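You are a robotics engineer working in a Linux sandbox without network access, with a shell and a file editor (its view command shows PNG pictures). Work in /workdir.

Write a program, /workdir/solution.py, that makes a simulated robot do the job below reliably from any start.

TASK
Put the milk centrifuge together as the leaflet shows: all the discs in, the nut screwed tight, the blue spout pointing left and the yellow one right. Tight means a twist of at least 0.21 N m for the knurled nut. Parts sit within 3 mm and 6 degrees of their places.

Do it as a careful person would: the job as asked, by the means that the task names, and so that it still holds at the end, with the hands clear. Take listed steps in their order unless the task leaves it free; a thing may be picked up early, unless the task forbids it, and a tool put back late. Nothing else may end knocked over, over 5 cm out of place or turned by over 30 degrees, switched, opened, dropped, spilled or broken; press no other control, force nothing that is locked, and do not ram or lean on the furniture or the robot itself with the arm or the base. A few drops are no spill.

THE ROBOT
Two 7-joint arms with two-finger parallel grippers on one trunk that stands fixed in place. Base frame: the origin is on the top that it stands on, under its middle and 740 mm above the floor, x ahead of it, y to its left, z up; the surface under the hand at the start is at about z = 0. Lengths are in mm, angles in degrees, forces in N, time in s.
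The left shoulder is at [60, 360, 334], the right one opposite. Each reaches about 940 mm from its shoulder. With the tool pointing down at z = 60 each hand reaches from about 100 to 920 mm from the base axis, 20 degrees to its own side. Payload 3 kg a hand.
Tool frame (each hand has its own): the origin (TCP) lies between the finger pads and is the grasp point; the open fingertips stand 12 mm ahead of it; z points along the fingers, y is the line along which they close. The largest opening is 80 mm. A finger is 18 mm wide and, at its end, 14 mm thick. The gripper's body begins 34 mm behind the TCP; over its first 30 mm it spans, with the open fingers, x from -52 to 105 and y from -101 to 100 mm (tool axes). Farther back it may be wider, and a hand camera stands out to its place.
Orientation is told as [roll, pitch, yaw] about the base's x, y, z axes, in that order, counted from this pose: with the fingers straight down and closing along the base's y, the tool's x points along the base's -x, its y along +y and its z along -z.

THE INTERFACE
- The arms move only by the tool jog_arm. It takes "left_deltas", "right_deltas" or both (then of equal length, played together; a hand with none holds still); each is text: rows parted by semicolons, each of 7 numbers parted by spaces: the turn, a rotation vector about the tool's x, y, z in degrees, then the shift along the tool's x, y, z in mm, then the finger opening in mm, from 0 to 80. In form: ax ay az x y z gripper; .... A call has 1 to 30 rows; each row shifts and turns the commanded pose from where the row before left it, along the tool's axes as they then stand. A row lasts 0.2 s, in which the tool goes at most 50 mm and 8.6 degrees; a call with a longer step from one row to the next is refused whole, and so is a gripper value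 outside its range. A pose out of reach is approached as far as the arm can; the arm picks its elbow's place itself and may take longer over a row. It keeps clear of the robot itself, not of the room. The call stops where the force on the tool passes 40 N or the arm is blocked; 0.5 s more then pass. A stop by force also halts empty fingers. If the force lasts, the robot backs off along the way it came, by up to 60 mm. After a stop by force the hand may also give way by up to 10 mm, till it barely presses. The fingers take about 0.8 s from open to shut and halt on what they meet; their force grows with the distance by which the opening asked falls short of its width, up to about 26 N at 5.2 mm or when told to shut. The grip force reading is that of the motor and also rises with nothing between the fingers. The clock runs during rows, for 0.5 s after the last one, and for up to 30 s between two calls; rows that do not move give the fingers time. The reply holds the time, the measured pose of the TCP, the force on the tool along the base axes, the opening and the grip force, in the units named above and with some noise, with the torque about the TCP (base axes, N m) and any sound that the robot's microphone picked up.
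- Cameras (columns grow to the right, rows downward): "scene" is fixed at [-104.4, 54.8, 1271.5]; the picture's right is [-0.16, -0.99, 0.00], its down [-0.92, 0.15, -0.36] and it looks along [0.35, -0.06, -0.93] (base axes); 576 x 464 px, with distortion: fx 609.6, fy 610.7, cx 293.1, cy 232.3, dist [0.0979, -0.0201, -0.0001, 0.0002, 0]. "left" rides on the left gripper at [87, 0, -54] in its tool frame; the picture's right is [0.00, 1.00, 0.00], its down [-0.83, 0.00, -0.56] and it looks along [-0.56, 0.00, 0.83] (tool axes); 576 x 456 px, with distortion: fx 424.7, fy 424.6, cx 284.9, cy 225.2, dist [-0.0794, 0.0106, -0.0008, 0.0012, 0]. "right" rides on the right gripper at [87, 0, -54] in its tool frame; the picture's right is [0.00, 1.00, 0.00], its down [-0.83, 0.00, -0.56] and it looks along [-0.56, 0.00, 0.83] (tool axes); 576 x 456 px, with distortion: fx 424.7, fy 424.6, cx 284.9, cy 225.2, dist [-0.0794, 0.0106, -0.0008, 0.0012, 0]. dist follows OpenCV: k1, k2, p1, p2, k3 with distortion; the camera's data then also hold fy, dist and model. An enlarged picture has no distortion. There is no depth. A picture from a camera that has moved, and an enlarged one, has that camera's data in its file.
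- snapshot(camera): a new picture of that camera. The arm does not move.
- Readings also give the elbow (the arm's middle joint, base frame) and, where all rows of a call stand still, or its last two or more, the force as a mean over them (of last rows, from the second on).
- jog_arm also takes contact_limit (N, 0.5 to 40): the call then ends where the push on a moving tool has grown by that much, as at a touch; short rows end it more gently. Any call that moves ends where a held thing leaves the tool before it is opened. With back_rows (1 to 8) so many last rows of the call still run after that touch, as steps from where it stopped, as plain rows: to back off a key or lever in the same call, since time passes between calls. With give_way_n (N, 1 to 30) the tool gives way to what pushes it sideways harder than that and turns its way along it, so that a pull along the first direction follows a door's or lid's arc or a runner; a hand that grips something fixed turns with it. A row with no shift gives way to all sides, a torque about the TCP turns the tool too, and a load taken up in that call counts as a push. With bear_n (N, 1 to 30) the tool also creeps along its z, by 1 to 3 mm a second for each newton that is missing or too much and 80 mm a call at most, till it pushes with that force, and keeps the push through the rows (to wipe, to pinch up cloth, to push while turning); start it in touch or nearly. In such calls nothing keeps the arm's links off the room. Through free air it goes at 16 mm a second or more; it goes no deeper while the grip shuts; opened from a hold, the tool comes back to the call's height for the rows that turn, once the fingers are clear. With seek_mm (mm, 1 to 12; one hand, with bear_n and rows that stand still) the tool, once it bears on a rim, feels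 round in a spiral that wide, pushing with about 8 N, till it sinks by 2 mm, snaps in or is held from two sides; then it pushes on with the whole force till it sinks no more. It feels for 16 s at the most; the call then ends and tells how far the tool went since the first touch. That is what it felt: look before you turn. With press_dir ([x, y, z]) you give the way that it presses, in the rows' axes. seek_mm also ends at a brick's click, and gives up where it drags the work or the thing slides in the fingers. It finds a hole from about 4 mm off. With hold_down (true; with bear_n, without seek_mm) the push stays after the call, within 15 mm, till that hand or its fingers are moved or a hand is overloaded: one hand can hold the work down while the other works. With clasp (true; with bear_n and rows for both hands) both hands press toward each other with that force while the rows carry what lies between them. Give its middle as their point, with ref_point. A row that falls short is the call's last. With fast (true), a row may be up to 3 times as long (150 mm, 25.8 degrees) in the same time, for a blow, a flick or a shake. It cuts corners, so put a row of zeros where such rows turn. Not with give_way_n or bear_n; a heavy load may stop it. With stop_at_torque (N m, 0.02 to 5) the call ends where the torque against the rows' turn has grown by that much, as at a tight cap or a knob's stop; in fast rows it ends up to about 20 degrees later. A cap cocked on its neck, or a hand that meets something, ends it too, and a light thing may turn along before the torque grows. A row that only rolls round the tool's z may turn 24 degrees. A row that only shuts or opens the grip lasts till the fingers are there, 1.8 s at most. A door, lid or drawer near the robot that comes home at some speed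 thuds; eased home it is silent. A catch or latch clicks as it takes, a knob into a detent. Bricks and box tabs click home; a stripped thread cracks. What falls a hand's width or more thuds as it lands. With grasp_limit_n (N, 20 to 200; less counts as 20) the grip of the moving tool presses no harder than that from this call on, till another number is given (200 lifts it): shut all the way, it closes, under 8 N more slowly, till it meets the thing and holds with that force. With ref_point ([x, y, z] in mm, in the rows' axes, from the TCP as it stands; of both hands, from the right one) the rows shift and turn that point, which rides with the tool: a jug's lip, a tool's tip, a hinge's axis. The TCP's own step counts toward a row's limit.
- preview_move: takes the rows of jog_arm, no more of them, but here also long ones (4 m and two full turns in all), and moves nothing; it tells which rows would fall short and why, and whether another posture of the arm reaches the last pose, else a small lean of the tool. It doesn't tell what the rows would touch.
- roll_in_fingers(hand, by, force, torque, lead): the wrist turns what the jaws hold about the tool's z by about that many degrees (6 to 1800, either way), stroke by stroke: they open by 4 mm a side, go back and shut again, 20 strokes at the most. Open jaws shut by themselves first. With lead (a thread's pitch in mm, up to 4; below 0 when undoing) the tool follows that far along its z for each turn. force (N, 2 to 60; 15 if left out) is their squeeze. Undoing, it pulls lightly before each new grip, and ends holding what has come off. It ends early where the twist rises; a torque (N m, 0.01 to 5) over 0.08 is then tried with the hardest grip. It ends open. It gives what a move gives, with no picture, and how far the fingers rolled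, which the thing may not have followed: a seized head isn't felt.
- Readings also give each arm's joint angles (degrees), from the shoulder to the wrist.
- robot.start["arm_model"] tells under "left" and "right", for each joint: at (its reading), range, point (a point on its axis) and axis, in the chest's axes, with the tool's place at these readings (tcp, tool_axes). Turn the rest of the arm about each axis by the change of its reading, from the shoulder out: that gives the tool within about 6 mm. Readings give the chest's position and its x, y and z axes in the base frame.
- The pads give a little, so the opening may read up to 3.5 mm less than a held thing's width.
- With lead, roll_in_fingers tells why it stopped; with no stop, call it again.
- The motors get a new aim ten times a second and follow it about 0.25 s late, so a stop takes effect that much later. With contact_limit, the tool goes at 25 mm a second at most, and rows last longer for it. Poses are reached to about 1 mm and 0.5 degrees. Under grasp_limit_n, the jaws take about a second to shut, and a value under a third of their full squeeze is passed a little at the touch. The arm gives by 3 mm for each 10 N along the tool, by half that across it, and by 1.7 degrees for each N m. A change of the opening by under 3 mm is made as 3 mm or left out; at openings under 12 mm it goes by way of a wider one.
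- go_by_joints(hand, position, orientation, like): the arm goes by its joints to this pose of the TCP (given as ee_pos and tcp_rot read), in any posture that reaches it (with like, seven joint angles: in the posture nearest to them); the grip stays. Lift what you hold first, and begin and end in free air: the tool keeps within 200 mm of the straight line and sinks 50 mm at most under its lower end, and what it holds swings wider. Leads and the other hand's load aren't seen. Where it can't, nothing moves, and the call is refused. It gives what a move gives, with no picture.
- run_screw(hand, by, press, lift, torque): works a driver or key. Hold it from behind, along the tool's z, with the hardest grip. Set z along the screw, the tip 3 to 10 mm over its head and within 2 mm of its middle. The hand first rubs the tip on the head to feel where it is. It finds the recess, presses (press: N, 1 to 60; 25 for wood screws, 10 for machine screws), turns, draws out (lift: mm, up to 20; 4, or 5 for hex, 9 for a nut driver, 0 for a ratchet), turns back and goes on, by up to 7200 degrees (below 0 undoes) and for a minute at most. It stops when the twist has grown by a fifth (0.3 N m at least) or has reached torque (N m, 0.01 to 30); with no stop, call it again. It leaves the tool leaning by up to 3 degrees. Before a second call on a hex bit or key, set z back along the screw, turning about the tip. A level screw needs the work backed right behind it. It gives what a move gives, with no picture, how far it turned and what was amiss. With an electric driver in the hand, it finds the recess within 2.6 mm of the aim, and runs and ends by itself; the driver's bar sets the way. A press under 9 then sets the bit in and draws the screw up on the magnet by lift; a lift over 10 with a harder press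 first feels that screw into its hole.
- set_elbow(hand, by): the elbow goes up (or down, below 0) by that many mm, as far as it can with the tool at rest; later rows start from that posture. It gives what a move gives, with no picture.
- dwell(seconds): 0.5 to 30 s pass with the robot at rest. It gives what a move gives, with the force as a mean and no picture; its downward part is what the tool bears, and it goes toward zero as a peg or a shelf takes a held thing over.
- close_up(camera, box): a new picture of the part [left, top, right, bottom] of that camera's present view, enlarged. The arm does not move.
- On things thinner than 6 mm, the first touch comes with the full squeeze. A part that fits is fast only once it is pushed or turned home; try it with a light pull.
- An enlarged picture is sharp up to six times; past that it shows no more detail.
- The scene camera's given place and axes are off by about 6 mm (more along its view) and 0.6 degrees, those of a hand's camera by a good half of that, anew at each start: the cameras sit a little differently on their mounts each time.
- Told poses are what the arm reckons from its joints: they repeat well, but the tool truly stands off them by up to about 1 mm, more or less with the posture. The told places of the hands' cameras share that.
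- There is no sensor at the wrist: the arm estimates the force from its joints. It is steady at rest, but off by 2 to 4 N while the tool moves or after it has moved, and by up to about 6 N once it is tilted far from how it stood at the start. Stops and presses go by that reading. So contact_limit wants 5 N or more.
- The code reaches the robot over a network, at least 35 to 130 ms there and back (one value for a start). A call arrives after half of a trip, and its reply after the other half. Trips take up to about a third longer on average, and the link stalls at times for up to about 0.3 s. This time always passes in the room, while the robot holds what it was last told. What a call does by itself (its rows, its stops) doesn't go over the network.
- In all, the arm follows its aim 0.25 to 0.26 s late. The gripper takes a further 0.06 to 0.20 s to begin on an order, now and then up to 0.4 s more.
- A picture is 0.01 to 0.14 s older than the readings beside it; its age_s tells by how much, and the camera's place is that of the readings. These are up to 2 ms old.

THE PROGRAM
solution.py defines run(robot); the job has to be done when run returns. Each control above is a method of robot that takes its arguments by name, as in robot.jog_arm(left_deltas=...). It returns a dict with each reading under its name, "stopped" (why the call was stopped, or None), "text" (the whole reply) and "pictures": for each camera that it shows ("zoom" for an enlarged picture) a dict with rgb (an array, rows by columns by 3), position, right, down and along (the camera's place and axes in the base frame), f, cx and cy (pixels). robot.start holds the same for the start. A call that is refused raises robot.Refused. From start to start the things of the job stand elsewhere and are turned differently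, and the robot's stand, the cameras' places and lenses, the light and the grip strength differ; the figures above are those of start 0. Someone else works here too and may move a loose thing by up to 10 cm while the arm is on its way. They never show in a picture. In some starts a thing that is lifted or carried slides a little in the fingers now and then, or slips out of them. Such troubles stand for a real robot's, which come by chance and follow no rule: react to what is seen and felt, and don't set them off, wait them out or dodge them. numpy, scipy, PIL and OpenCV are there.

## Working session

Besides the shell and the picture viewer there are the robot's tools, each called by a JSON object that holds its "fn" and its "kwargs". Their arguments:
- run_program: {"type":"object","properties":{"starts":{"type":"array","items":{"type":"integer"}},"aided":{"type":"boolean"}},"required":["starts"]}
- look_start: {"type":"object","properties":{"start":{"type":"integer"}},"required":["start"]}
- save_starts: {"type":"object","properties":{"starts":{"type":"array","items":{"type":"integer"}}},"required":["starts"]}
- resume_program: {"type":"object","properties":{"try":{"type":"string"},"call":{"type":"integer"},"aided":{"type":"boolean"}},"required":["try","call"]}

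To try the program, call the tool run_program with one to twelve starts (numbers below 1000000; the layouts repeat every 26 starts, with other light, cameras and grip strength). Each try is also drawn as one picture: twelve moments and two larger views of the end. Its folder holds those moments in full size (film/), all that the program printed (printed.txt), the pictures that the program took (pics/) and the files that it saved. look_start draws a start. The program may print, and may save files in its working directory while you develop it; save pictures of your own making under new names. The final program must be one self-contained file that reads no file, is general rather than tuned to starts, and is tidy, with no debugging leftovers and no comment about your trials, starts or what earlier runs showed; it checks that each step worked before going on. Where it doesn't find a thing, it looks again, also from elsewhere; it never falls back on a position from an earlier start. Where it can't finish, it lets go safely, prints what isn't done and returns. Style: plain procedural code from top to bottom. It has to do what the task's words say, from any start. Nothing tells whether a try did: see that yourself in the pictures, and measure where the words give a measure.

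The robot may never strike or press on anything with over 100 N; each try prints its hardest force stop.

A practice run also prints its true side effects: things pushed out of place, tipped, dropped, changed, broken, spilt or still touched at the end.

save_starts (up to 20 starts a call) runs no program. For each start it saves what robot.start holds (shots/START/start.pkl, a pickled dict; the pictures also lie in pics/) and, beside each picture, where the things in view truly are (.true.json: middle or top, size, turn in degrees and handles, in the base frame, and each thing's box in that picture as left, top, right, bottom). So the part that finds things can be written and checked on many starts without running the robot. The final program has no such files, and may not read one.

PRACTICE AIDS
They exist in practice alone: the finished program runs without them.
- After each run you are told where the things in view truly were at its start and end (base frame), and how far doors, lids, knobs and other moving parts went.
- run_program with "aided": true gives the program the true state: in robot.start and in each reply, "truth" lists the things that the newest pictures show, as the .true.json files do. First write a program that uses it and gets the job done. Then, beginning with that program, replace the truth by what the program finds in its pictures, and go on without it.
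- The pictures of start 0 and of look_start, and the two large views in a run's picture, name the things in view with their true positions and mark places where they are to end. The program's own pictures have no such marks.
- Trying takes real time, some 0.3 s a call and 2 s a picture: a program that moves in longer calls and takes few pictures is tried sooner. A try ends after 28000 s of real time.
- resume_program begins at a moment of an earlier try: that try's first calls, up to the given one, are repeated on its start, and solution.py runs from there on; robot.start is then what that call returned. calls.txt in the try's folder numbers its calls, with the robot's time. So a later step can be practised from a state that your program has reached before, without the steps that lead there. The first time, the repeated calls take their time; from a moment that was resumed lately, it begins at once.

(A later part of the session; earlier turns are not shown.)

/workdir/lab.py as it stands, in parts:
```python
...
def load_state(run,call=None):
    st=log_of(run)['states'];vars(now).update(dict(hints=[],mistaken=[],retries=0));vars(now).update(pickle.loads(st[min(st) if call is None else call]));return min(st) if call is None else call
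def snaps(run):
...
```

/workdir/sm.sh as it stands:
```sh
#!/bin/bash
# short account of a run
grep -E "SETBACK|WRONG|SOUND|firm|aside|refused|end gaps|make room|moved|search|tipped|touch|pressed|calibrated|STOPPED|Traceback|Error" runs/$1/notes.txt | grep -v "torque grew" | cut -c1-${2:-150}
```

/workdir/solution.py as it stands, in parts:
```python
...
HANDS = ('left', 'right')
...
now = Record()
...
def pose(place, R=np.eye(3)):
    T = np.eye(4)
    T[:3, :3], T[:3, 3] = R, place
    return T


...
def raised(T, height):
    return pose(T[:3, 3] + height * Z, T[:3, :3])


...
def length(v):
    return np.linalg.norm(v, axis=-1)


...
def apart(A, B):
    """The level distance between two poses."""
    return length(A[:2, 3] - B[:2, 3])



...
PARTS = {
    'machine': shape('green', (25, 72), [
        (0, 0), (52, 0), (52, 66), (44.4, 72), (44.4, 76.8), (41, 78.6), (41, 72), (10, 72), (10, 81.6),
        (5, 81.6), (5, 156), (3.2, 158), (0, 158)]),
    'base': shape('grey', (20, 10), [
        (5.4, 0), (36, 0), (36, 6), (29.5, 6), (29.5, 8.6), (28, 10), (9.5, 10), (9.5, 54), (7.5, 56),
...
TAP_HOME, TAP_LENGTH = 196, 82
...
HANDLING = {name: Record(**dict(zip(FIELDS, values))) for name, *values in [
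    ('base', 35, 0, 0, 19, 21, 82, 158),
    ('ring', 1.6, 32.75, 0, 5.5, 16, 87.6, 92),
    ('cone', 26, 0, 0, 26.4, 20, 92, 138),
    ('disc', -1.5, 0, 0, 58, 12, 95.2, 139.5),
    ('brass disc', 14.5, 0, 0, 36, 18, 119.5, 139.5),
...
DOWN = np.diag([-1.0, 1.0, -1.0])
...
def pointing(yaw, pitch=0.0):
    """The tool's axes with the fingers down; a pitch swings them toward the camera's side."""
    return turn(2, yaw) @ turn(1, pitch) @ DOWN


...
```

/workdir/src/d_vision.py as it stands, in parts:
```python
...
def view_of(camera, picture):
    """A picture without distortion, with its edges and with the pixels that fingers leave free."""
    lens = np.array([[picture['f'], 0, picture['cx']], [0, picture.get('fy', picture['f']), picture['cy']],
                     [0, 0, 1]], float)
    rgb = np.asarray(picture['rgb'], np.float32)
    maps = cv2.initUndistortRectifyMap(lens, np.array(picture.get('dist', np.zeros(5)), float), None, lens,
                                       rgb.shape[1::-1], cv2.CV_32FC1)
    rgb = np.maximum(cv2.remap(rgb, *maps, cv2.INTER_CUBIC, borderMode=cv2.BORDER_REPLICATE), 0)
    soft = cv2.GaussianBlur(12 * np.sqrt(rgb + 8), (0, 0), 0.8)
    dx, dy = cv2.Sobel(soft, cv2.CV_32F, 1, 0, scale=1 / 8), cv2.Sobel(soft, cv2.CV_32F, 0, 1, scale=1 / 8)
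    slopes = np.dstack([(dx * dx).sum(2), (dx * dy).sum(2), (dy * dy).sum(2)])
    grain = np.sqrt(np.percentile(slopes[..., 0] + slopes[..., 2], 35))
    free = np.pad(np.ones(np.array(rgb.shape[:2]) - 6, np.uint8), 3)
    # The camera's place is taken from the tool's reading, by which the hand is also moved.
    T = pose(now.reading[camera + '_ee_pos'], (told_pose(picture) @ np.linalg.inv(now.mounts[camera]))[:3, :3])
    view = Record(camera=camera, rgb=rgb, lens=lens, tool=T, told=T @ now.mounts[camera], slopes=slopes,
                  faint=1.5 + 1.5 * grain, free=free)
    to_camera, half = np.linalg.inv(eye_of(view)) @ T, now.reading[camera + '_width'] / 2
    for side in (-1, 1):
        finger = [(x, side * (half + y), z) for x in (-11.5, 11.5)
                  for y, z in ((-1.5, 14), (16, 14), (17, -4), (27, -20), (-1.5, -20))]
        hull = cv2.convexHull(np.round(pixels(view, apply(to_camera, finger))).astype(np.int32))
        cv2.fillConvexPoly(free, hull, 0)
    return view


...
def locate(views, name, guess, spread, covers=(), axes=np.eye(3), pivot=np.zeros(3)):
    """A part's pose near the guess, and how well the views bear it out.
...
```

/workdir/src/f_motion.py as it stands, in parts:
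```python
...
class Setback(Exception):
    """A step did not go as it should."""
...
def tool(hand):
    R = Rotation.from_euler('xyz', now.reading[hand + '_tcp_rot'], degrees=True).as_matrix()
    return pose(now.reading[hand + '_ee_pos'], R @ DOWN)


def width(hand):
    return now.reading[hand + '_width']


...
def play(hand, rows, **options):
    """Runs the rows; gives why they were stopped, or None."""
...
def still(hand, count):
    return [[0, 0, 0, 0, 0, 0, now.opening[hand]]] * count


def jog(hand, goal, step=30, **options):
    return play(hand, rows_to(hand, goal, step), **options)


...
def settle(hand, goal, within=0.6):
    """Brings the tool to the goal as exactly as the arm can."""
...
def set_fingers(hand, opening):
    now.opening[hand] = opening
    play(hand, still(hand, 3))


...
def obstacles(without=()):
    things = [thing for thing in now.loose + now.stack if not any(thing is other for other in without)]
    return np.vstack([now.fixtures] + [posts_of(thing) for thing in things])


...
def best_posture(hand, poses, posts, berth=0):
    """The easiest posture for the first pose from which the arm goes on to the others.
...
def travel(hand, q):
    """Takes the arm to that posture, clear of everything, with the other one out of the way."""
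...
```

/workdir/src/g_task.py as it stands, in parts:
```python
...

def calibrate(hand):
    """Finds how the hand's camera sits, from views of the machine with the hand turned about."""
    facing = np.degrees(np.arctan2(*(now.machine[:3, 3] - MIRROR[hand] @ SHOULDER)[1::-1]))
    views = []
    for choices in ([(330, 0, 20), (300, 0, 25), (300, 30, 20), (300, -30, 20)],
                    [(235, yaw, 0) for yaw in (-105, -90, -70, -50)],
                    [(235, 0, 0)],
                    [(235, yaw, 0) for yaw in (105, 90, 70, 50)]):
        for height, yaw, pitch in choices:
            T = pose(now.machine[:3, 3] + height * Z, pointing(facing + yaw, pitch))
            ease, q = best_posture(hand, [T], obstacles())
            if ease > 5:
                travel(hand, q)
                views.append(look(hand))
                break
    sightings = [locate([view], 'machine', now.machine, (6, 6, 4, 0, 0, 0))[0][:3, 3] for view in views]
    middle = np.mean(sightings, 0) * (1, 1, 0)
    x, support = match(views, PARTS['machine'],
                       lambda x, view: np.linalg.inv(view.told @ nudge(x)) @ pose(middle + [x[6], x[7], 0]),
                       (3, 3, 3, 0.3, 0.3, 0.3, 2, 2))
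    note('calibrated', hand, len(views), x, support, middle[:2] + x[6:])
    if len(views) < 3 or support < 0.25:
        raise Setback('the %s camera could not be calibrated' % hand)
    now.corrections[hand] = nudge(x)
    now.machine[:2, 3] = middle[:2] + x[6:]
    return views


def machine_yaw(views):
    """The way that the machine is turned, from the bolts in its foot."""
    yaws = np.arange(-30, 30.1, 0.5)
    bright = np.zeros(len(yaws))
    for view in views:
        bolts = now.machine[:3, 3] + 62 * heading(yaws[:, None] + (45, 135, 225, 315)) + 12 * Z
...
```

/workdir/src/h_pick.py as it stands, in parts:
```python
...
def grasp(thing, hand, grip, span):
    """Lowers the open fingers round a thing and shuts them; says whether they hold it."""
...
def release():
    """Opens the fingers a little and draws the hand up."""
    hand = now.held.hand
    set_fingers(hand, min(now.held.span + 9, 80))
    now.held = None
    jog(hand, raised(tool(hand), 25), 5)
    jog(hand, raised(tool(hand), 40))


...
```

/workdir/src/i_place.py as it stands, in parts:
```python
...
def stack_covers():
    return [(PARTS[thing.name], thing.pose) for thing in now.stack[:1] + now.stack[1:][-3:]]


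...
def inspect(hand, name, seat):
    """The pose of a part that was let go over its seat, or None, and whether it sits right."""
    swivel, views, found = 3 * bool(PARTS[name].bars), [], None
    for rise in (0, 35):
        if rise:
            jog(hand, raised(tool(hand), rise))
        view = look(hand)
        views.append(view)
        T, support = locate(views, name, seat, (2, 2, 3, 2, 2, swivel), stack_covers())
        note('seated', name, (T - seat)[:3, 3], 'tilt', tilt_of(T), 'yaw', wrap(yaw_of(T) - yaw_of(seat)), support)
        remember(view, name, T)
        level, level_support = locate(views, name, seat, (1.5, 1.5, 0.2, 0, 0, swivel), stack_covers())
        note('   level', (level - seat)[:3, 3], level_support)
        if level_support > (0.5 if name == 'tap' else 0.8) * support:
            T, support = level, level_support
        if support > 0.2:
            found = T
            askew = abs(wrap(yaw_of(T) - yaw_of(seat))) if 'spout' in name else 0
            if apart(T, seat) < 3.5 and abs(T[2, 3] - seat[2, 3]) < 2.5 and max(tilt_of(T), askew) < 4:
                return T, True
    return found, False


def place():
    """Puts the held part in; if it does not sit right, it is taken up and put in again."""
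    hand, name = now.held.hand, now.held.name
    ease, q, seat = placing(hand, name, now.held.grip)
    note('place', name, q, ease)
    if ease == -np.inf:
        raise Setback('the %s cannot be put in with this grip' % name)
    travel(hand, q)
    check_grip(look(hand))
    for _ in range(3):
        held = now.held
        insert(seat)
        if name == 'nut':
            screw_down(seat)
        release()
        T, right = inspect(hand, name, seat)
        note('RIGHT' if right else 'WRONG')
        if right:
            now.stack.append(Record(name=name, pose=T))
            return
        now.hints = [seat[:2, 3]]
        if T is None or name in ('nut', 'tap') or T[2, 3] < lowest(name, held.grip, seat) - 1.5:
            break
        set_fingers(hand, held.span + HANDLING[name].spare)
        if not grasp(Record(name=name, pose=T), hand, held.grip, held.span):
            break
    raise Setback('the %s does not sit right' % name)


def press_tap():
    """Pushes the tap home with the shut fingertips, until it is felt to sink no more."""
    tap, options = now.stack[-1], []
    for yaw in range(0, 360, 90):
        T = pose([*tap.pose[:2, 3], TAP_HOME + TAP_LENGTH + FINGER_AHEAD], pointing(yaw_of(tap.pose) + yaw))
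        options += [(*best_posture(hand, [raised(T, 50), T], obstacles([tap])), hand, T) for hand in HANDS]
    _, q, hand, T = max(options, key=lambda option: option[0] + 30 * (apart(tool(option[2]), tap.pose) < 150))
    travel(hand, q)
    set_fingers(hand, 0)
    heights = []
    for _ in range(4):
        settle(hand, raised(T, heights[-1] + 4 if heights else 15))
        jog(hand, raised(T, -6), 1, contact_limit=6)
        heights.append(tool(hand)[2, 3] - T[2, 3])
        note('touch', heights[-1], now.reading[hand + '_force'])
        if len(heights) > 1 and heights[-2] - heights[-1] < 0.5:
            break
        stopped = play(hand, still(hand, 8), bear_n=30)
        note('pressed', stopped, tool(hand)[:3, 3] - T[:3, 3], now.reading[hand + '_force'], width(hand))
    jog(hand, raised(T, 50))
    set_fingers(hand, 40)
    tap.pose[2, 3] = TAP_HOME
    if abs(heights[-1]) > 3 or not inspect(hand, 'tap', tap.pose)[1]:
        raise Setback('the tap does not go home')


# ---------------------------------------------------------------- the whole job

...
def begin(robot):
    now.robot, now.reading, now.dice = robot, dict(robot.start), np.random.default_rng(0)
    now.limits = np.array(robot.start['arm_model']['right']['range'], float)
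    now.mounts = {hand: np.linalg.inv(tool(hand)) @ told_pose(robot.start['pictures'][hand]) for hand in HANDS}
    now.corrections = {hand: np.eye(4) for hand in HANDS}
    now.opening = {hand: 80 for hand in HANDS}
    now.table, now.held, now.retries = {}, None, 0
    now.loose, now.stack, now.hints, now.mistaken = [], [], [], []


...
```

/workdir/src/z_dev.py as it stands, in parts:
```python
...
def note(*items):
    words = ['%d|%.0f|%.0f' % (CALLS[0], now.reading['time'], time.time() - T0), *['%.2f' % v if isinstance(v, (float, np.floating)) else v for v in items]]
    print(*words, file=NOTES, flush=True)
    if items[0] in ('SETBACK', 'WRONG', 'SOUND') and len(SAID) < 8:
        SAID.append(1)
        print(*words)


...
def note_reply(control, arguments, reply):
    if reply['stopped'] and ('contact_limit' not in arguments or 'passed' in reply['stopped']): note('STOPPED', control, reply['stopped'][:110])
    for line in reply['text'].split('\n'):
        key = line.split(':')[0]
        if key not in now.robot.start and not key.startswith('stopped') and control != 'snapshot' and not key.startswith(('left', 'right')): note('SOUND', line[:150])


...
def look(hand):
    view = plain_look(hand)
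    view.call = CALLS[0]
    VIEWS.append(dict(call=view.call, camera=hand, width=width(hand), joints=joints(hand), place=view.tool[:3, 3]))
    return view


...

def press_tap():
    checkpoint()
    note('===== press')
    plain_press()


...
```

```bash
cd /workdir && python3 - <<'E'
def edit(p,*pairs):
    s=open(p).read()
    for a,b in pairs:
        assert s.count(a)==1,(p,a,s.count(a))
        s=s.replace(a,b)
    open(p,'w').write(s)
edit('src/d_vision.py',("T = pose(now.reading[camera + '_ee_pos'], (told","T = pose(tool(camera)[:3, 3], (told"))
edit('src/f_motion.py',("return pose(now.reading[hand + '_ee_pos'], R @ DOWN)","return pose(now.reading[hand + '_ee_pos'] + now.offsets[hand], R @ DOWN)"),
('''    for _ in range(4):
        jog(hand, goal, 20)
        if apart(tool(hand), goal) < within and abs(tool(hand)[2, 3] - goal[2, 3]) < 1.5:
            return
    if length(tool(hand)[:3, 3] - goal[:3, 3]) > 2.5:
        raise Setback('the %s hand does not get where it should' % hand)
''','''    for attempt in range(7):
        stopped = jog(hand, goal, 20)
        if apart(tool(hand), goal) < (within if attempt < 3 else 0.4 * attempt) and abs(tool(hand) - goal)[2, 3] < 1.5:
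            return
        if stopped:
            break
    raise Setback('the %s hand does not get where it should' % hand)
'''))
edit('src/g_task.py',('''def calibrate(hand):
    """Finds how the hand's camera sits, from views of the machine with the hand turned about."""
''','''def look_round(hand, lift):
    """Views of the machine with the hand turned about over it."""
'''),("now.machine[:3, 3] + height * Z, pointing(facing","now.machine[:3, 3] + (height + lift) * Z, pointing(facing"),
('''                break
    sightings =''','''                break
    return views


def calibrate(hand):
    """Finds how the hand's camera sits, and makes both arms agree on the machine's place."""
    views = look_round(hand, 0)
    sightings ='''),
('''    now.machine[:2, 3] = middle[:2] + x[6:]
''','''    if hand == HANDS[0]:
        now.machine[:2, 3] = middle[:2] + x[6:]
    now.offsets[hand][:2] = now.machine[:2, 3] - middle[:2] - x[6:]
'''))
edit('src/h_pick.py',("set_fingers(hand, min(now.held.span + 9, 80))","set_fingers(hand, now.held.span + (5 if now.held.name == 'float' else 9))"))
s=open('src/i_place.py').read();a=s.index('def press_tap');b=s.index('# ---------------------------------------------------------------- the whole job')
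edit('src/i_place.py',(s[a:b],'''def over_tap():
    """Takes a hand over the tap in the tank; gives that hand, the grip and its width."""
    tap = now.stack[-1]
    options = [(*best_posture(hand, [raised(tap.pose @ hold, 65), tap.pose @ hold], obstacles([tap])), hand, hold, span)
               for hold, span, _ in grips(tap, 0) for hand in HANDS]
    _, q, hand, hold, span = max(options, key=lambda option: option[0] + 20 * (apart(tool(option[2]), tap.pose) < 150))
    travel(hand, q)
    set_fingers(hand, span + 20)
    tap.pose = locate([look(hand)], 'tap', tap.pose, (1.5, 1.5, 0.2, 0, 0, 1), stack_covers()[:-1])[0]
    return hand, np.linalg.inv(hold), span


def press_tap():
    """Pushes the tap home with the shut fingertips, until it is felt to sink no more."""
    hand, grip, _ = over_tap()
    tap, heights = now.stack[-1], []
    on_top = raised(tap.pose @ np.linalg.inv(grip), TAP_HOME - tap.pose[2, 3] + TAP_LENGTH - HANDLING['tap'].tips)
    set_fingers(hand, 0)
    for _ in range(4):
        settle(hand, raised(on_top, 15))
        jog(hand, raised(on_top, -6), 1.5, contact_limit=6)
        heights.append(tool(hand)[2, 3] - on_top[2, 3])
        note('touch', heights[-1], now.reading[hand + '_force'])
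        sunk = len(heights) > 1 and (abs(heights[-1]) < 1 or heights[-2] - heights[-1] < 0.5)
        if not sunk:
            stopped = play(hand, still(hand, 6), bear_n=30)
            note('pressed', stopped, (tool(hand) - on_top)[:3, 3], now.reading[hand + '_force'], width(hand))
        jog(hand, raised(tool(hand), 50 if sunk else 20))
        if sunk:
            break
    if abs(heights[-1]) > 2.5:
        raise Setback('the tap does not go home')
    tap.pose[2, 3] = TAP_HOME


def centre_tower():
    """The tiers have some play on each other; by the tap, they are drawn onto the machine's axis."""
    tank, tap = now.stack[-2:]
    for attempt in range(3):
        hand = min(HANDS, key=lambda hand: apart(tool(hand), tap.pose))
        set_fingers(hand, 80)
        views = look_round(hand, 130)
        T, support = locate(views, 'tank', tank.pose, (1.5, 1.5, 0.5, 0, 0, 0), [(PARTS['tap'], tap.pose)])
        note('tower', hand, len(views), (T - now.machine)[:3, 3], support, [locate([v], 'tank', T, (1.5, 1.5, 0.2, 0, 0, 0), [(PARTS['tap'], tap.pose)])[0][:2, 3] - now.machine[:2, 3] for v in views])
        if support > 0.2 and apart(T, now.machine) < 1 + 0.5 * attempt:
            return
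        if support > 0.2 and attempt < 2:
            hand, grip, span = over_tap()
            if grasp(tap, hand, grip, span):
                tap.pose[:2, 3] += now.machine[:2, 3] - T[:2, 3]
                settle(hand, pose([*(tap.pose - tool(hand) @ now.held.grip)[:2, 3], 0]) @ tool(hand), 0.4)
                release()
    raise Setback('the tank is off the machine\\'s axis')


'''),
("if apart(T, seat) < 3.5 and abs","if apart(T, seat) < 5 and abs"),
("        set_fingers(hand, held.span + HANDLING[name].spare)\n        if not grasp(Record","        if not grasp(Record"),
("        press_tap()\n","        press_tap()\n        centre_tower()\n"),
("    now.limits = np.array(","    now.offsets = {hand: np.zeros(3) for hand in HANDS}\n    now.limits = np.array("))
edit('src/z_dev.py',("            press_tap()\n","            press_tap()\n            centre_tower()\n"),
("and control != 'snapshot'","and 'stops so far' not in key and control != 'snapshot'"))
edit('lab.py',("return min(st) if call is None else call","now.offsets={h:np.zeros(3) for h in HANDS};return min(st) if call is None else call"))
E
sed -i 's/touch|pressed|/touch|pressed|tower|/; s/|refused|/|/' sm.sh; python3 build.py && python3 -c "import ast;ast.parse(open('solution.py').read())" && python3 -m pyflakes solution.py 2>&1 | head
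```

```text
python3.13: No module named pyflakes
```

{"fn": "run_program", "kwargs": {"starts": [12,9]}}

```text
start 12: the program ran to its end; ended at 1139 s after 869 calls; force stops 0; side effects: none; picture: runs/023_start12/film.png
truly, at the start (base frame, mm): bowl base middle [499.0, 147.0, 28.0], turned -173.0 degrees; rubber ring middle [580.0, 295.0, 4.0], turned 167.0 degrees; feed cone middle [541.0, -190.0, 24.0], turned 31.0 degrees; cone disc middle [232.0, 214.0, 7.0], turned -92.0 degrees; cone disc middle [206.0, 100.0, 7.0], turned -53.0 degrees; cone disc middle [299.0, 49.0, 25.0], turned -90.0 degrees; cone disc middle [299.0, -33.0, 25.0], turned -90.0 degrees; cone disc middle [381.0, 213.0, 25.0], turned -90.0 degrees; cone disc middle [381.0, 131.0, 25.0], turned -90.0 degrees; cone disc middle [381.0, 49.0, 25.0], turned -90.0 degrees; brass top disc middle [381.0, -33.0, 29.0], turned -90.0 degrees; bowl hood middle [596.0, 168.0, 26.0], turned -3.0 degrees; skim milk spout middle [269.0, -379.0, 26.0], turned 128.0 degrees; cream spout middle [148.0, -546.0, 19.0], turned 177.0 degrees; float chamber middle [480.0, -302.0, 21.0], turned -173.0 degrees; red float middle [487.0, -597.0, 8.0], turned -177.0 degrees
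truly, at the end (base frame, mm): skim milk spout middle [310.0, -172.0, 98.0], turned -90.0 degrees; cream spout middle [311.0, -227.0, 137.0], turned -89.0 degrees; milk bowl middle [309.0, -200.0, 222.0], turned -79.0 degrees; tap plug middle [310.0, -201.0, 237.0], turned 89.0 degrees
missing []
455|577|863 SETBACK the nut cannot be put in with this grip

start 9: the program ran to its end; ended at 993 s after 766 calls; force stops 0; side effects: none; picture: runs/023_start9/film.png
truly, at the start (base frame, mm): bowl base middle [549.0, 5.0, 28.0], turned -43.0 degrees; rubber ring middle [356.0, 464.0, 4.0], turned 99.0 degrees; feed cone middle [546.0, 230.0, 24.0], turned 149.0 degrees; cone disc middle [220.0, 369.0, 7.0], turned 121.0 degrees; cone disc middle [299.0, 281.0, 25.0], turned -90.0 degrees; cone disc middle [299.0, 199.0, 25.0], turned -90.0 degrees; cone disc middle [254.0, 97.0, 12.0], turned 21.0 degrees; cone disc middle [381.0, 363.0, 25.0], turned -90.0 degrees; cone disc middle [381.0, 281.0, 25.0], turned -90.0 degrees; cone disc middle [381.0, 199.0, 25.0], turned -90.0 degrees; brass top disc middle [398.0, 36.0, 11.0], turned -30.0 degrees; bowl hood middle [556.0, 349.0, 26.0], turned 34.0 degrees; skim milk spout middle [268.0, -288.0, 26.0], turned 2.0 degrees; cream spout middle [277.0, -461.0, 19.0], turned 32.0 degrees; float chamber middle [197.0, -34.0, 21.0], turned -22.0 degrees; red float middle [485.0, -578.0, 8.0], turned 128.0 degrees
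truly, at the end (base frame, mm): skim milk spout middle [309.0, -22.0, 98.0], turned -90.0 degrees; cream spout middle [311.0, -78.0, 137.0], turned -87.0 degrees; milk bowl middle [310.0, -50.0, 222.0], turned -144.0 degrees; tap plug middle [310.0, -51.0, 237.0], turned -91.0 degrees
missing []
```

```bash
cd /workdir && ls && wc -l src/*.py && cat sm.sh && ./sm.sh 023_start12 | head -150
```

```text
ba0.py
ba1.py
build.py
cal0.pkl
hard.pkl
kin.py
lab.py
look1.py
look2.py
mini.py
mont.py
off.py
pics
prof.py
refine.py
runs
shots
show.py
sm.sh
solution.py
src
start0
t1.py
t10.py
t11.py
t12.py
t13.py
t14.py
t15.py
t16.py
t17.py
t18.py
t19.py
t2.py
t20.py
t21.py
t22.py
t23.py
t24.py
t25.py
t26.py
t27.py
t28.py
t29.py
t3.py
t30.py
t31.py
t32.py
t33.py
t34.py
t4.py
t5.py
t6.py
t7.py
t8.py
t9.py
t_survey.py
tl.py
v
x_oracle.py
   86 src/a_head.py
  144 src/b_parts.py
  212 src/c_arm.py
  152 src/d_vision.py
  167 src/e_survey.py
  180 src/f_motion.py
  135 src/g_task.py
  360 src/h_pick.py
  288 src/i_place.py
  103 src/z_dev.py
 1827 total
#!/bin/bash
# short account of a run
grep -E "SETBACK|WRONG|SOUND|firm|aside|end gaps|make room|moved|search|tipped|touch|pressed|tower|calibrated|STOPPED|Traceback|Error" runs/$1/notes.txt | grep -v "torque grew" | cut -c1-${2:-150}
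13|18|18 calibrated left 4 [-1.3  0.6 -6.6 -0.2 -0.1 -0.  -0.7 -0.1] 0.36 [ 309.5 -199.9]
30|43|43 calibrated right 4 [ 1.4  0.5 -3.9 -0.2  0.   0.1 -0.3  0.5] 0.42 [ 310. -200.]
360|461|628    tipped [-13.3  -4.4  -0. ]
366|468|670    tipped [13.3  3.3  0. ]
455|577|863 SETBACK the nut cannot be put in with this grip
456|580|868 aside nut [ 400.  -679.9    0. ] 0.00 65.20
552|726|1062    firm at 200.40 [-0.11, 0.08, -0.15]
559|736|1121    firm at 16.80 [0.05, -0.05, 0.1]
566|745|1201    firm at 48.00 [0.07, 0.18, 0.04]
574|754|1277    firm at 17.60 [0.08, 0.15, -0.19]
581|762|1342    firm at 2.80 [-0.2, -0.12, -0.34]
722|950|1606 make room tap -inf
739|971|1630 aside tap [542.6 129.9  10.9] 150.00 80.14
824|1080|1778 touch 7.10 [0.3, -0.6, 1.7]
825|1082|1787 pressed None [-0.7 -1.1  0.3] [-3.8, 6.2, 30.9] 0.00
828|1087|1798 touch 0.70 [-0.3, 0.3, 2.7]
838|1104|1816 tower left 4 [  2.6  -0.3 185.9] 0.30 [array([ 2.3, -0. ]), array([ 3.1, -0.2]), array([2.6, 0.2]), array([ 2.5, -0.7])]
860|1133|1859 tower left 4 [ -0.4  -0.4 186. ] 0.31 [array([-0.7, -0.3]), array([ 0. , -0.3]), array([-0.7,  0.1]), array([-0.7, -0.7])]
```

```bash
cd /workdir && cat src/a_head.py src/b_parts.py src/c_arm.py
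```

```text
"""Puts the milk centrifuge together.

The hand cameras are calibrated on the bolted-down machine, the table is surveyed, and then each
part in turn is measured from close by, picked up, measured again in the fingers, lowered onto
the machine by touch and checked where it sits. Lengths are in mm, angles in degrees.
"""
from contextlib import suppress
from types import SimpleNamespace as Record

import cv2
import numpy as np
from scipy.optimize import least_squares
from scipy.spatial.transform import Rotation

HANDS = ('left', 'right')
OTHER = {'left': 'right', 'right': 'left'}
X, Y, Z = np.eye(3)

# What the program knows at the moment; run() fills it.
now = Record()


# ---------------------------------------------------------------- geometry

def turn(axis, degrees):
    """Rotation matrices about a base axis (0, 1 or 2)."""
    a = np.radians(np.asarray(degrees, float))
    i, j = (axis + 1) % 3, (axis + 2) % 3
    R = np.zeros(a.shape + (3, 3))
    R[..., axis, axis] = 1
    R[..., i, i] = R[..., j, j] = np.cos(a)
    R[..., j, i] = np.sin(a)
    R[..., i, j] = -np.sin(a)
    return R


def spin(vector):
    return Rotation.from_rotvec(vector, degrees=True).as_matrix()


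def spin_of(R):
    return Rotation.from_matrix(R).as_rotvec(degrees=True)


def pose(place, R=np.eye(3)):
    T = np.eye(4)
    T[:3, :3], T[:3, 3] = R, place
    return T


def apply(T, points):
    return np.asarray(points, float) @ T[:3, :3].T + T[:3, 3]


def raised(T, height):
    return pose(T[:3, 3] + height * Z, T[:3, :3])


def heading(degrees):
    return turn(2, degrees)[..., 0]


def yaw_of(T):
    return np.degrees(np.arctan2(T[1, 0], T[0, 0]))


def tilt_of(T):
    return np.degrees(np.arccos(min(T[2, 2], 1.0)))


def wrap(degrees, period=360):
    return (degrees + period / 2) % period - period / 2


def length(v):
    return np.linalg.norm(v, axis=-1)


def unit(v):
    return v / (length(v)[..., None] + 1e-12)


def apart(A, B):
    """The level distance between two poses."""
    return length(A[:2, 3] - B[:2, 3])



# ---------------------------------------------------------------- the parts

CORNERS = np.array([(x, y, z) for x in (-1, 1) for y in (-1, 1) for z in (-1, 1)], float)
BAR_EDGES = np.array([(a, b) for a in range(8) for b in range(a) if length(CORNERS[a] - CORNERS[b]) == 2])


def bar(middle, slope, half, taper=0.0, coat=0.0):
    """A spout, handle or sheet that runs along x: a box, with a coat that rounds it off."""
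    T, corners = pose(middle, turn(1, slope)), CORNERS * half
    corners[:, 1] -= taper * CORNERS[:, 0] * CORNERS[:, 1]
    return Record(pose=T, half=np.array(half), taper=taper, coat=coat, corners=apply(T, corners))


def shape(colour, patch, profile, bars=()):
    """A turned part, from its section as (radius, height) corners.

    Its colour shows from above on the patch: a circle (radius, height), or else some points.
    """
    profile, patch = np.array(profile, float), np.array(patch, float)
    if patch.ndim == 1:
        patch = patch[0] * heading(np.arange(0, 360, 45)) + patch[1] * Z
    radius, height = profile.max(0)
    solid = np.zeros((int(height * 4) + 4, int(radius * 4) + 4), np.uint8)
    cv2.fillPoly(solid, [np.round(profile * 4 + (0, 1)).astype(np.int32)], 1)
    return Record(colour=colour, patch=patch, profile=profile, bars=bars, radius=radius, height=height,
                  solid=cv2.erode(solid, np.ones((3, 3))) > 0)


PARTS = {
    'machine': shape('green', (25, 72), [
        (0, 0), (52, 0), (52, 66), (44.4, 72), (44.4, 76.8), (41, 78.6), (41, 72), (10, 72), (10, 81.6),
        (5, 81.6), (5, 156), (3.2, 158), (0, 158)]),
    'base': shape('grey', (20, 10), [
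        (5.4, 0), (36, 0), (36, 6), (29.5, 6), (29.5, 8.6), (28, 10), (9.5, 10), (9.5, 54), (7.5, 56),
        (5.4, 56)]),
    'ring': shape('red', (32.7, 8), [(30, 1), (35.5, 1), (35.5, 7.3), (30.2, 7.3)]),
    'cone': shape('black', (21, 9), [
        (10, 0), (28, 0), (28, 1.6), (17, 12.8), (13.2, 12.8), (13.2, 46), (11.6, 47.5), (10, 47.5)]),
    'disc': shape('grey', (20, 11), [(29, 0), (29, 2.4), (18, 13.4), (13.6, 13.4), (13.6, 11), (17, 11)]),
    'brass disc': shape('gold', (23, 9), [
        (29, 0), (29, 2.6), (18, 13.6), (18, 22), (13.6, 22), (13.6, 11), (17, 11)]),
    'hood': shape('grey', (14, 52), [
        (5.4, 40), (36, 0), (36, 30), (22, 42), (22, 51), (20.8, 52), (5.4, 52)]),
    'nut': shape('gold', (10, 14), [(5.2, 0), (15.5, 0), (15.5, 11.8), (14.5, 12.9), (13.6, 14), (5.2, 14)]),
    'blue spout': shape('blue', (47, 52), [(45.4, -1), (48.6, -1), (48.6, 50.5), (46.4, 50.7), (45.4, 49.2)],
                        [bar((75, 0, 23.5), 6, (28, 10.9, 6.8), 1.4)]),
    'yellow spout': shape('gold', (47, 38), [
        (41.4, -1), (44.5, -1), (44.5, 4.6), (48.6, 4.6), (48.6, 36.5), (46.4, 36.7), (45.4, 35.2), (45.4, 8), (41.4, 8)],
                          [bar((75, 0, 23.5), 6, (28, 10.9, 6.8), 1.4)]),
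    'chamber': shape('grey', (22, 18), [
        (0, -1), (44.5, -1), (44.5, 4.6), (48.6, 4.6), (48.6, 40.5), (46.4, 40.7), (45.4, 39.2), (45.4, 17), (3, 17), (3, 31),
        (0, 31)]),
    'float': shape('red', (15, 16), [(4, 0), (23, 0), (24.8, 2), (24.8, 14), (22.9, 16), (6, 16), (4, 14)]),
    'tank': shape('grey', (28, 11), [
        (7.5, 0), (44.5, 0), (44.5, 5), (48.2, 5), (48.2, 9), (68.2, 31.2), (75, 72), (71.2, 72), (65, 33.8),
        (44.8, 10.8), (10.8, 10.8), (10.8, 23), (8.7, 23), (7.5, 21)]),
    'tap': shape('dark', [(x, 0, 75) for x in (-16, -8, 8, 16)] + [(0, 0, z) for z in (8, 15, 30, 45, 60)], [
        (0, 0), (6.6, 0), (6.6, 10.5), (10, 10.5), (10, 14.4), (3.7, 14.4), (3.7, 68), (0, 68)],
                 [bar((0, 0, 74), 0, (18.9, 3.7, 4), coat=3)]),
    'leaflet': shape('grey', (0, 0), [(0, 0), (0, 1)],
                     [bar((69.5, 0, 133.5), -62.5, (150.5, 210, 0.1))]),
}
ORDER = ['base', 'ring', 'cone'] + ['disc'] * 7 + [
    'brass disc', 'hood', 'nut', 'blue spout', 'yellow spout', 'chamber', 'float', 'tank', 'tap']
ON_PEG = 18.3
LEAD, STROKE, TIGHT = 1.5, 220, 0.3
TAP_HOME, TAP_LENGTH = 196, 82
LYING = pose(6.3 * Z, turn(0, 93.5)) @ pose(-75 * Z)

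# How a part is held: the fingertips' height over its foot and distance from its axis, the lean of
# the wall there, the width between the pads, and how much wider the fingers come to it.
# Then, on the machine: the height of its foot, and the height where its foot meets the guide.
FIELDS = ('tips', 'out', 'lean', 'width', 'spare', 'seat', 'entry')
HANDLING = {name: Record(**dict(zip(FIELDS, values))) for name, *values in [
    ('base', 35, 0, 0, 19, 21, 82, 158),
    ('ring', 1.6, 32.75, 0, 5.5, 16, 87.6, 92),
    ('cone', 26, 0, 0, 26.4, 20, 92, 138),
    ('disc', -1.5, 0, 0, 58, 12, 95.2, 139.5),
    ('brass disc', 14.5, 0, 0, 36, 18, 119.5, 139.5),
    ('hood', 43, 0, 0, 44, 18, 96, 118),
    ('nut', 2, 0, 0, 32, 16, 148, 158),
    ('blue spout', 36, 46.9, 0, 3.4, 16, 72, 79),
    ('yellow spout', 23, 46.9, 0, 3.4, 16, 118, 124),
    ('chamber', 27, 46.9, 0, 3.4, 16, 150, 156),
    ('float', 7, 0, 0, 50, 16, 168, 182),
    ('tank', 56, 70.7, 8, 2.6, 17, 186, 192),
    ('tap', 67, 0, 0, 14, 20, 203, 209)]}


def inside(part, points):
    """Which points, given in the part's own frame, lie within it."""
    rows, columns = part.solid.shape
    row = np.clip(points[..., 2] * 4 + 1.5, 0, rows - 1).astype(int)
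    column = np.minimum(np.hypot(points[..., 0], points[..., 1]) * 4 + 0.5, columns - 1).astype(int)
    within = part.solid[row, column]
    for piece in part.bars:
        local = apply(np.linalg.inv(piece.pose), points)
        beyond = np.abs(local) + piece.taper * local[..., :1] / piece.half[0] * Y - piece.half
        within |= length(np.maximum(beyond, 0)) + np.minimum(beyond.max(-1), 0) < piece.coat - 0.3
    return within


def hidden(part, points, eye):
    """Which points the part hides from the eye; all in the part's own frame."""
    middle, size = part.height / 2 * Z, np.hypot(part.radius, part.height / 2)
    size = max([size] + [length(piece.corners - middle).max() + piece.coat for piece in part.bars])
    rays = unit(eye - points)
    first = np.maximum(((middle - points) * rays).sum(-1) - size, 0.8)
    steps = first[:, None] + np.arange(0, 2 * size, 1.3)
    return inside(part, points[:, None] + steps[..., None] * rays[:, None]).any(1)


def outline(part, eye):
    """Points on the edges that the eye sees of a part, and the edges' directions there."""
    points, directions, lines = [], [], []
    for (r, z), (r2, z2) in zip(part.profile, np.roll(part.profile, -1, 0)):
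        if r > 0:
            angles = np.linspace(0, 360, int(np.clip(2.2 * r, 16, 72)), endpoint=False)
            points.append(r * heading(angles) + z * Z)
            directions.append(heading(angles + 90))
        if z2 > z + 5 and r > 0:
            cosine = (r + (r - r2) / (z2 - z) * (z - eye[2])) / (length(eye[:2]) + 1e-6)
            for side in (-1, 1) if abs(cosine) < 1 else ():
                out = heading(np.degrees(np.arctan2(eye[1], eye[0]) + side * np.arccos(cosine)))
                lines.append((r * out + z * Z, r2 * out + z2 * Z))
    for piece in part.bars:
        for a, b in piece.corners[BAR_EDGES]:
            aside = unit(np.cross(a - eye, b - a))
            aside *= piece.coat * np.sign(aside @ (a - piece.pose[:3, 3]))
            lines.append((a + aside, b + aside))
    for a, b in lines:
        count = int(np.clip(length(b - a) / 3, 2, 24))
        points.append(a + (b - a) * ((np.arange(count) + 0.5) / count)[:, None])
        directions.append(np.tile(unit(b - a), (count, 1)))
    points, directions = np.vstack(points), np.vstack(directions)
    seen = ~hidden(part, points, eye)
    if part is PARTS['tap']:
        # Black all over, it shows nothing but its contour.
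        rays = unit(points - eye)
        aside = unit(np.cross(rays, directions))
        seen &= ~(hidden(part, points + 100 * rays + 2 * aside, eye) & hidden(part, points + 100 * rays - 2 * aside, eye))
    return points[seen], directions[seen]

# ---------------------------------------------------------------- the arms

DOWN = np.diag([-1.0, 1.0, -1.0])
MIRROR = {'right': np.eye(3), 'left': np.diag([1.0, -1.0, 1.0])}
SHOULDER = np.array([60.0, -360.0, 334.0])
UPPER_ARM, FOREARM, WRIST = np.array([[82.5, 0, 316], [-82.5, 0, 384], [-88, 0, 207]])
RESTING = np.array([-15.0, -28, 0, 105, 0, 103, -15])
FINGER_AHEAD = 12.0

# Balls (link, x, y, z, radius) that cover an arm; link 6 is the tool.
BALLS = np.array(
    [(1, 0, y, 0, 58) for y in (-70, 0, 70)]
    + [(0, 0, y, -70, 56) for y in (-35, 35)]
    + [(2, x, 0, z, 62) for x, z in ((0, 90), (0, 170), (30, 240))]
    + [(3, 0, y, 0, 60) for y in (-55, 55)]
    + [(4, 0, 0, z, 58) for z in (-290, -220)]
    + [(4, 0, y, z, 40) for y in (-80, 80) for z in (-140, -70)]
    + [(4, 0, y, 0, 52) for y in (-75, 0, 75)]
    + [(6, 0, 0, z, 47) for z in (-245, -200, -160, -125)]
    + [(6, 0, y, -120, 26) for y in (-72, 72)]
    + [(6, 0, y, z, 23) for y in (-80, -48, -16, 16, 48, 80) for z in (-55, -85)]
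    + [(6, -34, y, z, 18) for y in (-12, 12) for z in (-55, -80)]
    + [(6, 88, y, -56, 19) for y in (-6, 6)] + [(6, 52, 0, -78, 14)], float)
NEAR_BALLS, FAR_BALLS = slice(0, 8), slice(12, None)
HAND_BALLS = slice(19, None)
# Posts (x, y, radius, top) of which the robot keeps clear: its two feet and its mast.
ROBOT_POSTS = np.array([(x, y, r, top) for y in (-360, 360)
                        for x, r, top in ((60, 88, 250), (60, 104, 160), (-20, 110, 140))]
                       + [(-45, 0, 60, 1300), (0, 0, 75, 120)], float)


def pointing(yaw, pitch=0.0):
    """The tool's axes with the fingers down; a pitch swings them toward the camera's side."""
    return turn(2, yaw) @ turn(1, pitch) @ DOWN


def links(hand, q):
    """The origins and axes of the seven links for joint angles q (..., 7)."""
    q = np.asarray(q, float)
    R = [turn(2, q[..., 0])]
    for k in range(1, 7):
        R.append(R[-1] @ turn(1 if k % 2 else 2, q[..., k]))
    shoulder = np.broadcast_to(SHOULDER, q.shape[:-1] + (3,))
    elbow = shoulder + R[2] @ UPPER_ARM
    wrist = elbow + R[3] @ FOREARM
    origins = [shoulder, shoulder, shoulder, elbow, wrist, wrist, wrist + R[5] @ WRIST]
    M = MIRROR[hand]
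    return np.stack(origins, -2) @ M, M @ np.stack(R, -3) @ M


def tool_at(hand, q):
    origins, axes = links(hand, q)
    return pose(origins[6], axes[6])


def postures(hand, T, last=np.arange(-204.0, 116, 5)):
    """All joint angles that put the tool at T, for the given angles of the last joint."""
    M = MIRROR[hand]
    R6 = M @ T[:3, :3] @ M @ turn(2, -last)
    reach = M @ T[:3, 3] - R6 @ WRIST - SHOULDER
    a, b = length(UPPER_ARM), length(FOREARM)
    bend = np.arctan2(UPPER_ARM[0], UPPER_ARM[2]) - np.arctan2(FOREARM[0], FOREARM[2])
    found = []
    with np.errstate(invalid='ignore'):
        q4 = np.degrees(np.arccos((length(reach) ** 2 - a * a - b * b) / (2 * a * b)) + bend)
        d4, d6 = turn(1, -q4) @ UPPER_ARM + FOREARM, np.einsum('nji,nj->ni', R6, reach)
        twist = np.arcsin(-d6[:, 1] / d4[:, 0])
    for q5 in (twist, np.copysign(np.pi, twist) - twist):
        q6 = np.arctan2(d4[:, 0] * np.cos(q5), d4[:, 2]) - np.arctan2(d6[:, 0], d6[:, 2])
        q5, q6 = np.degrees(q5), wrap(np.degrees(q6) - 80) + 80
        R3 = R6 @ turn(1, -q6) @ turn(2, -q5) @ turn(1, -q4)
        for s in (1, -1):
            shoulder = [np.arctan2(s * R3[:, 1, 2], s * R3[:, 0, 2]),
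                        s * np.arccos(np.clip(R3[:, 2, 2], -1, 1)),
                        np.arctan2(s * R3[:, 2, 1], -s * R3[:, 2, 0])]
            found.append(np.column_stack([*np.degrees(shoulder), q4, q5, q6, last]))
    q = np.vstack(found)
    return q[slack(q) > 0.5]


def slack(q):
    """How far the joints are from their ends."""
    return np.minimum(q - now.limits[:, 0], now.limits[:, 1] - q).min(-1)


def arm_balls(hand, q, extra=np.zeros((0, 4))):
    """The middles and radii of the balls round an arm and round what rides on its tool."""
    table = np.vstack([BALLS, np.column_stack([np.full(len(extra), 6), extra])])
    origins, axes = links(hand, q)
    link = table[:, 0].astype(int)
    middles = origins[..., link, :] + np.einsum('...kij,kj->...ki', axes[..., link, :, :], table[:, 1:4])
    return middles, table[:, 4]


def finger_balls(opening):
    return np.array([(x, side * (opening / 2 + y), z, r) for side in (-1, 1) for x in (-4.5, 4.5)
                     for y, z, r in ((4, 7, 5), (10, 7, 5), (7, -2, 7), (12, -14, 8), (18, -26, 9))])


def post_gaps(middles, radii, posts):
    """The least gap between any ball and any upright post (x, y, radius, top)."""
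    middles, posts = middles.astype(np.float32), posts.astype(np.float32)
    side = np.hypot(middles[..., 0, None] - posts[:, 0], middles[..., 1, None] - posts[:, 1]) - posts[:, 2]
    above = middles[..., 2, None] - posts[:, 3]
    gap = np.hypot(np.maximum(side, 0), np.maximum(above, 0)) + np.minimum(np.maximum(side, above), 0)
    return (gap.min(-1) - radii).min(-1)


def ball_gaps(middles, radii, others, other_radii):
    gap = length(middles[..., :, None, :] - others[..., None, :, :]) - other_radii
    return (gap.min(-1) - radii).min(-1)


def robot_gap(hand, middles, radii, other):
    """The least gap between an arm and the rest of the robot, with the other arm's joints given."""
    far, far_radii = middles[..., FAR_BALLS, :], radii[FAR_BALLS]
    others = arm_balls(OTHER[hand], other, np.array([(0, y, -10, 26) for y in (-48, 0, 48)]))
    return np.minimum.reduce([
        ball_gaps(far, far_radii, middles[..., NEAR_BALLS, :], radii[NEAR_BALLS]) - 14,
        ball_gaps(middles[..., 5:, :], radii[5:], *others) - 14,
        post_gaps(middles[..., 6:, :], radii[6:], ROBOT_POSTS)])


def room_gap(middles, radii, posts):
    """The least gap between balls and the walls, the leaflet and the given posts."""
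    gap = post_gaps(middles, radii, posts)
    for planes in now.solids:
        outside = (middles @ planes[:, :3].T - planes[:, 3]).max(-1)
        gap = np.minimum(gap, (outside - radii).min(-1))
    return gap


def gaps(hand, q, extra, posts, other=None):
    """For each posture: its gaps to the robot, to the room and to the table top."""
    middles, radii = arm_balls(hand, q, extra)
    moving, moving_radii = middles[..., 6:, :], radii[6:]
    other = joints(OTHER[hand]) if other is None else other
    return np.stack([robot_gap(hand, middles, radii, other), room_gap(moving, moving_radii, posts),
                     (moving[..., 2] - moving_radii).min(-1)], -1)


def way(hand, goal, extra, posts):
    """Postures that lead from the present one to the goal in straight joint moves, or None.

    The way keeps a wide berth, and stays above all loose things, except near its two ends.
    """
    ends = np.array([joints(hand), goal])
    end_gaps, end_tools = gaps(hand, ends, extra, posts), links(hand, ends)[0][:, 6]

    if end_gaps[:, 1].min() < 0: note('   end gaps', end_gaps.ravel())

    def clear(a, b):
        q = np.linspace(a, b, int(np.abs(b - a).max() / 2.5) + 2)
        tools = links(hand, q)[0][:, 6]
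        ramps = end_gaps - (1, 3, 3) + length(tools[:, None] - end_tools)[..., None] * (0.03, 0.1, 0.25)
        need = np.minimum(ramps.min(1), (8, 30, 105))
        return all(np.all(gaps(hand, q[k::3], extra, posts) >= need[k::3]) for k in range(min(3, len(q))))

    def shortened(route):
        short = [route[0]]
        while len(route) > 1:
            far = next(k for k in range(len(route) - 1, 0, -1) if k == 1 or clear(route[0], route[k]))
            short.append(route[far])
            route = route[far:]
        return short[1:]

    def above(q, height):
        options = postures(hand, raised(tool_at(hand, q), height), q[6] + np.arange(-12.0, 13, 3))
        return options[length(options - q).argmin()] if len(options) else q

    if clear(*ends):
        return [goal]
    for height in (60, 130, 220, 320):
        top = end_tools[:, 2].min() + height
        route = [ends[0], *(above(q, max(top - p[2], 20)) for q, p in zip(ends, end_tools)), goal]
        if all(clear(a, b) for a, b in zip(route, route[1:])):
            return shortened(route)

    # Two trees of postures grow from the ends until they see each other.
    trees, parents = [[ends[0]], [goal]], [[None], [None]]
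    low = np.maximum(ends.min(0) - (40, 40, 40, 60, 60, 50, 30), now.limits[:, 0] + 4)
    high = np.minimum(ends.max(0) + (40, 40, 40, 15, 60, 50, 30), now.limits[:, 1] - 4)
    for step in range(1500):
        side = step % 2
        aim = now.dice.uniform(low, high)
        near = length(np.array(trees[side]) - aim).argmin()
        start = trees[side][near]
        new = start + (aim - start) * min(1, now.dice.uniform(15, 70) / length(aim - start))
        if not clear(start, new):
            continue
        trees[side].append(new)
        parents[side].append(near)
        match = length(np.array(trees[1 - side]) - new).argmin()
        if clear(new, trees[1 - side][match]):
            halves = [[], []]
            for s, k in ((side, len(trees[side]) - 1), (1 - side, match)):
                while k is not None:
                    halves[s].append(trees[s][k])
                    k = parents[s][k]
            return shortened(halves[0][::-1] + halves[1])
    return None


def pieces(hand, a, b):
    """Splits a joint move until the tool's path is nearly straight in each piece."""
    path = links(hand, np.linspace(a, b, 15))[0][:, 6]
    line = np.linspace(path[0], path[-1], 15)
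    if length(path - line).max() < 130 and path[:, 2].min() > line[:, 2].min() - 30:
        return [b]
    return pieces(hand, a, (a + b) / 2) + pieces(hand, (a + b) / 2, b)
```

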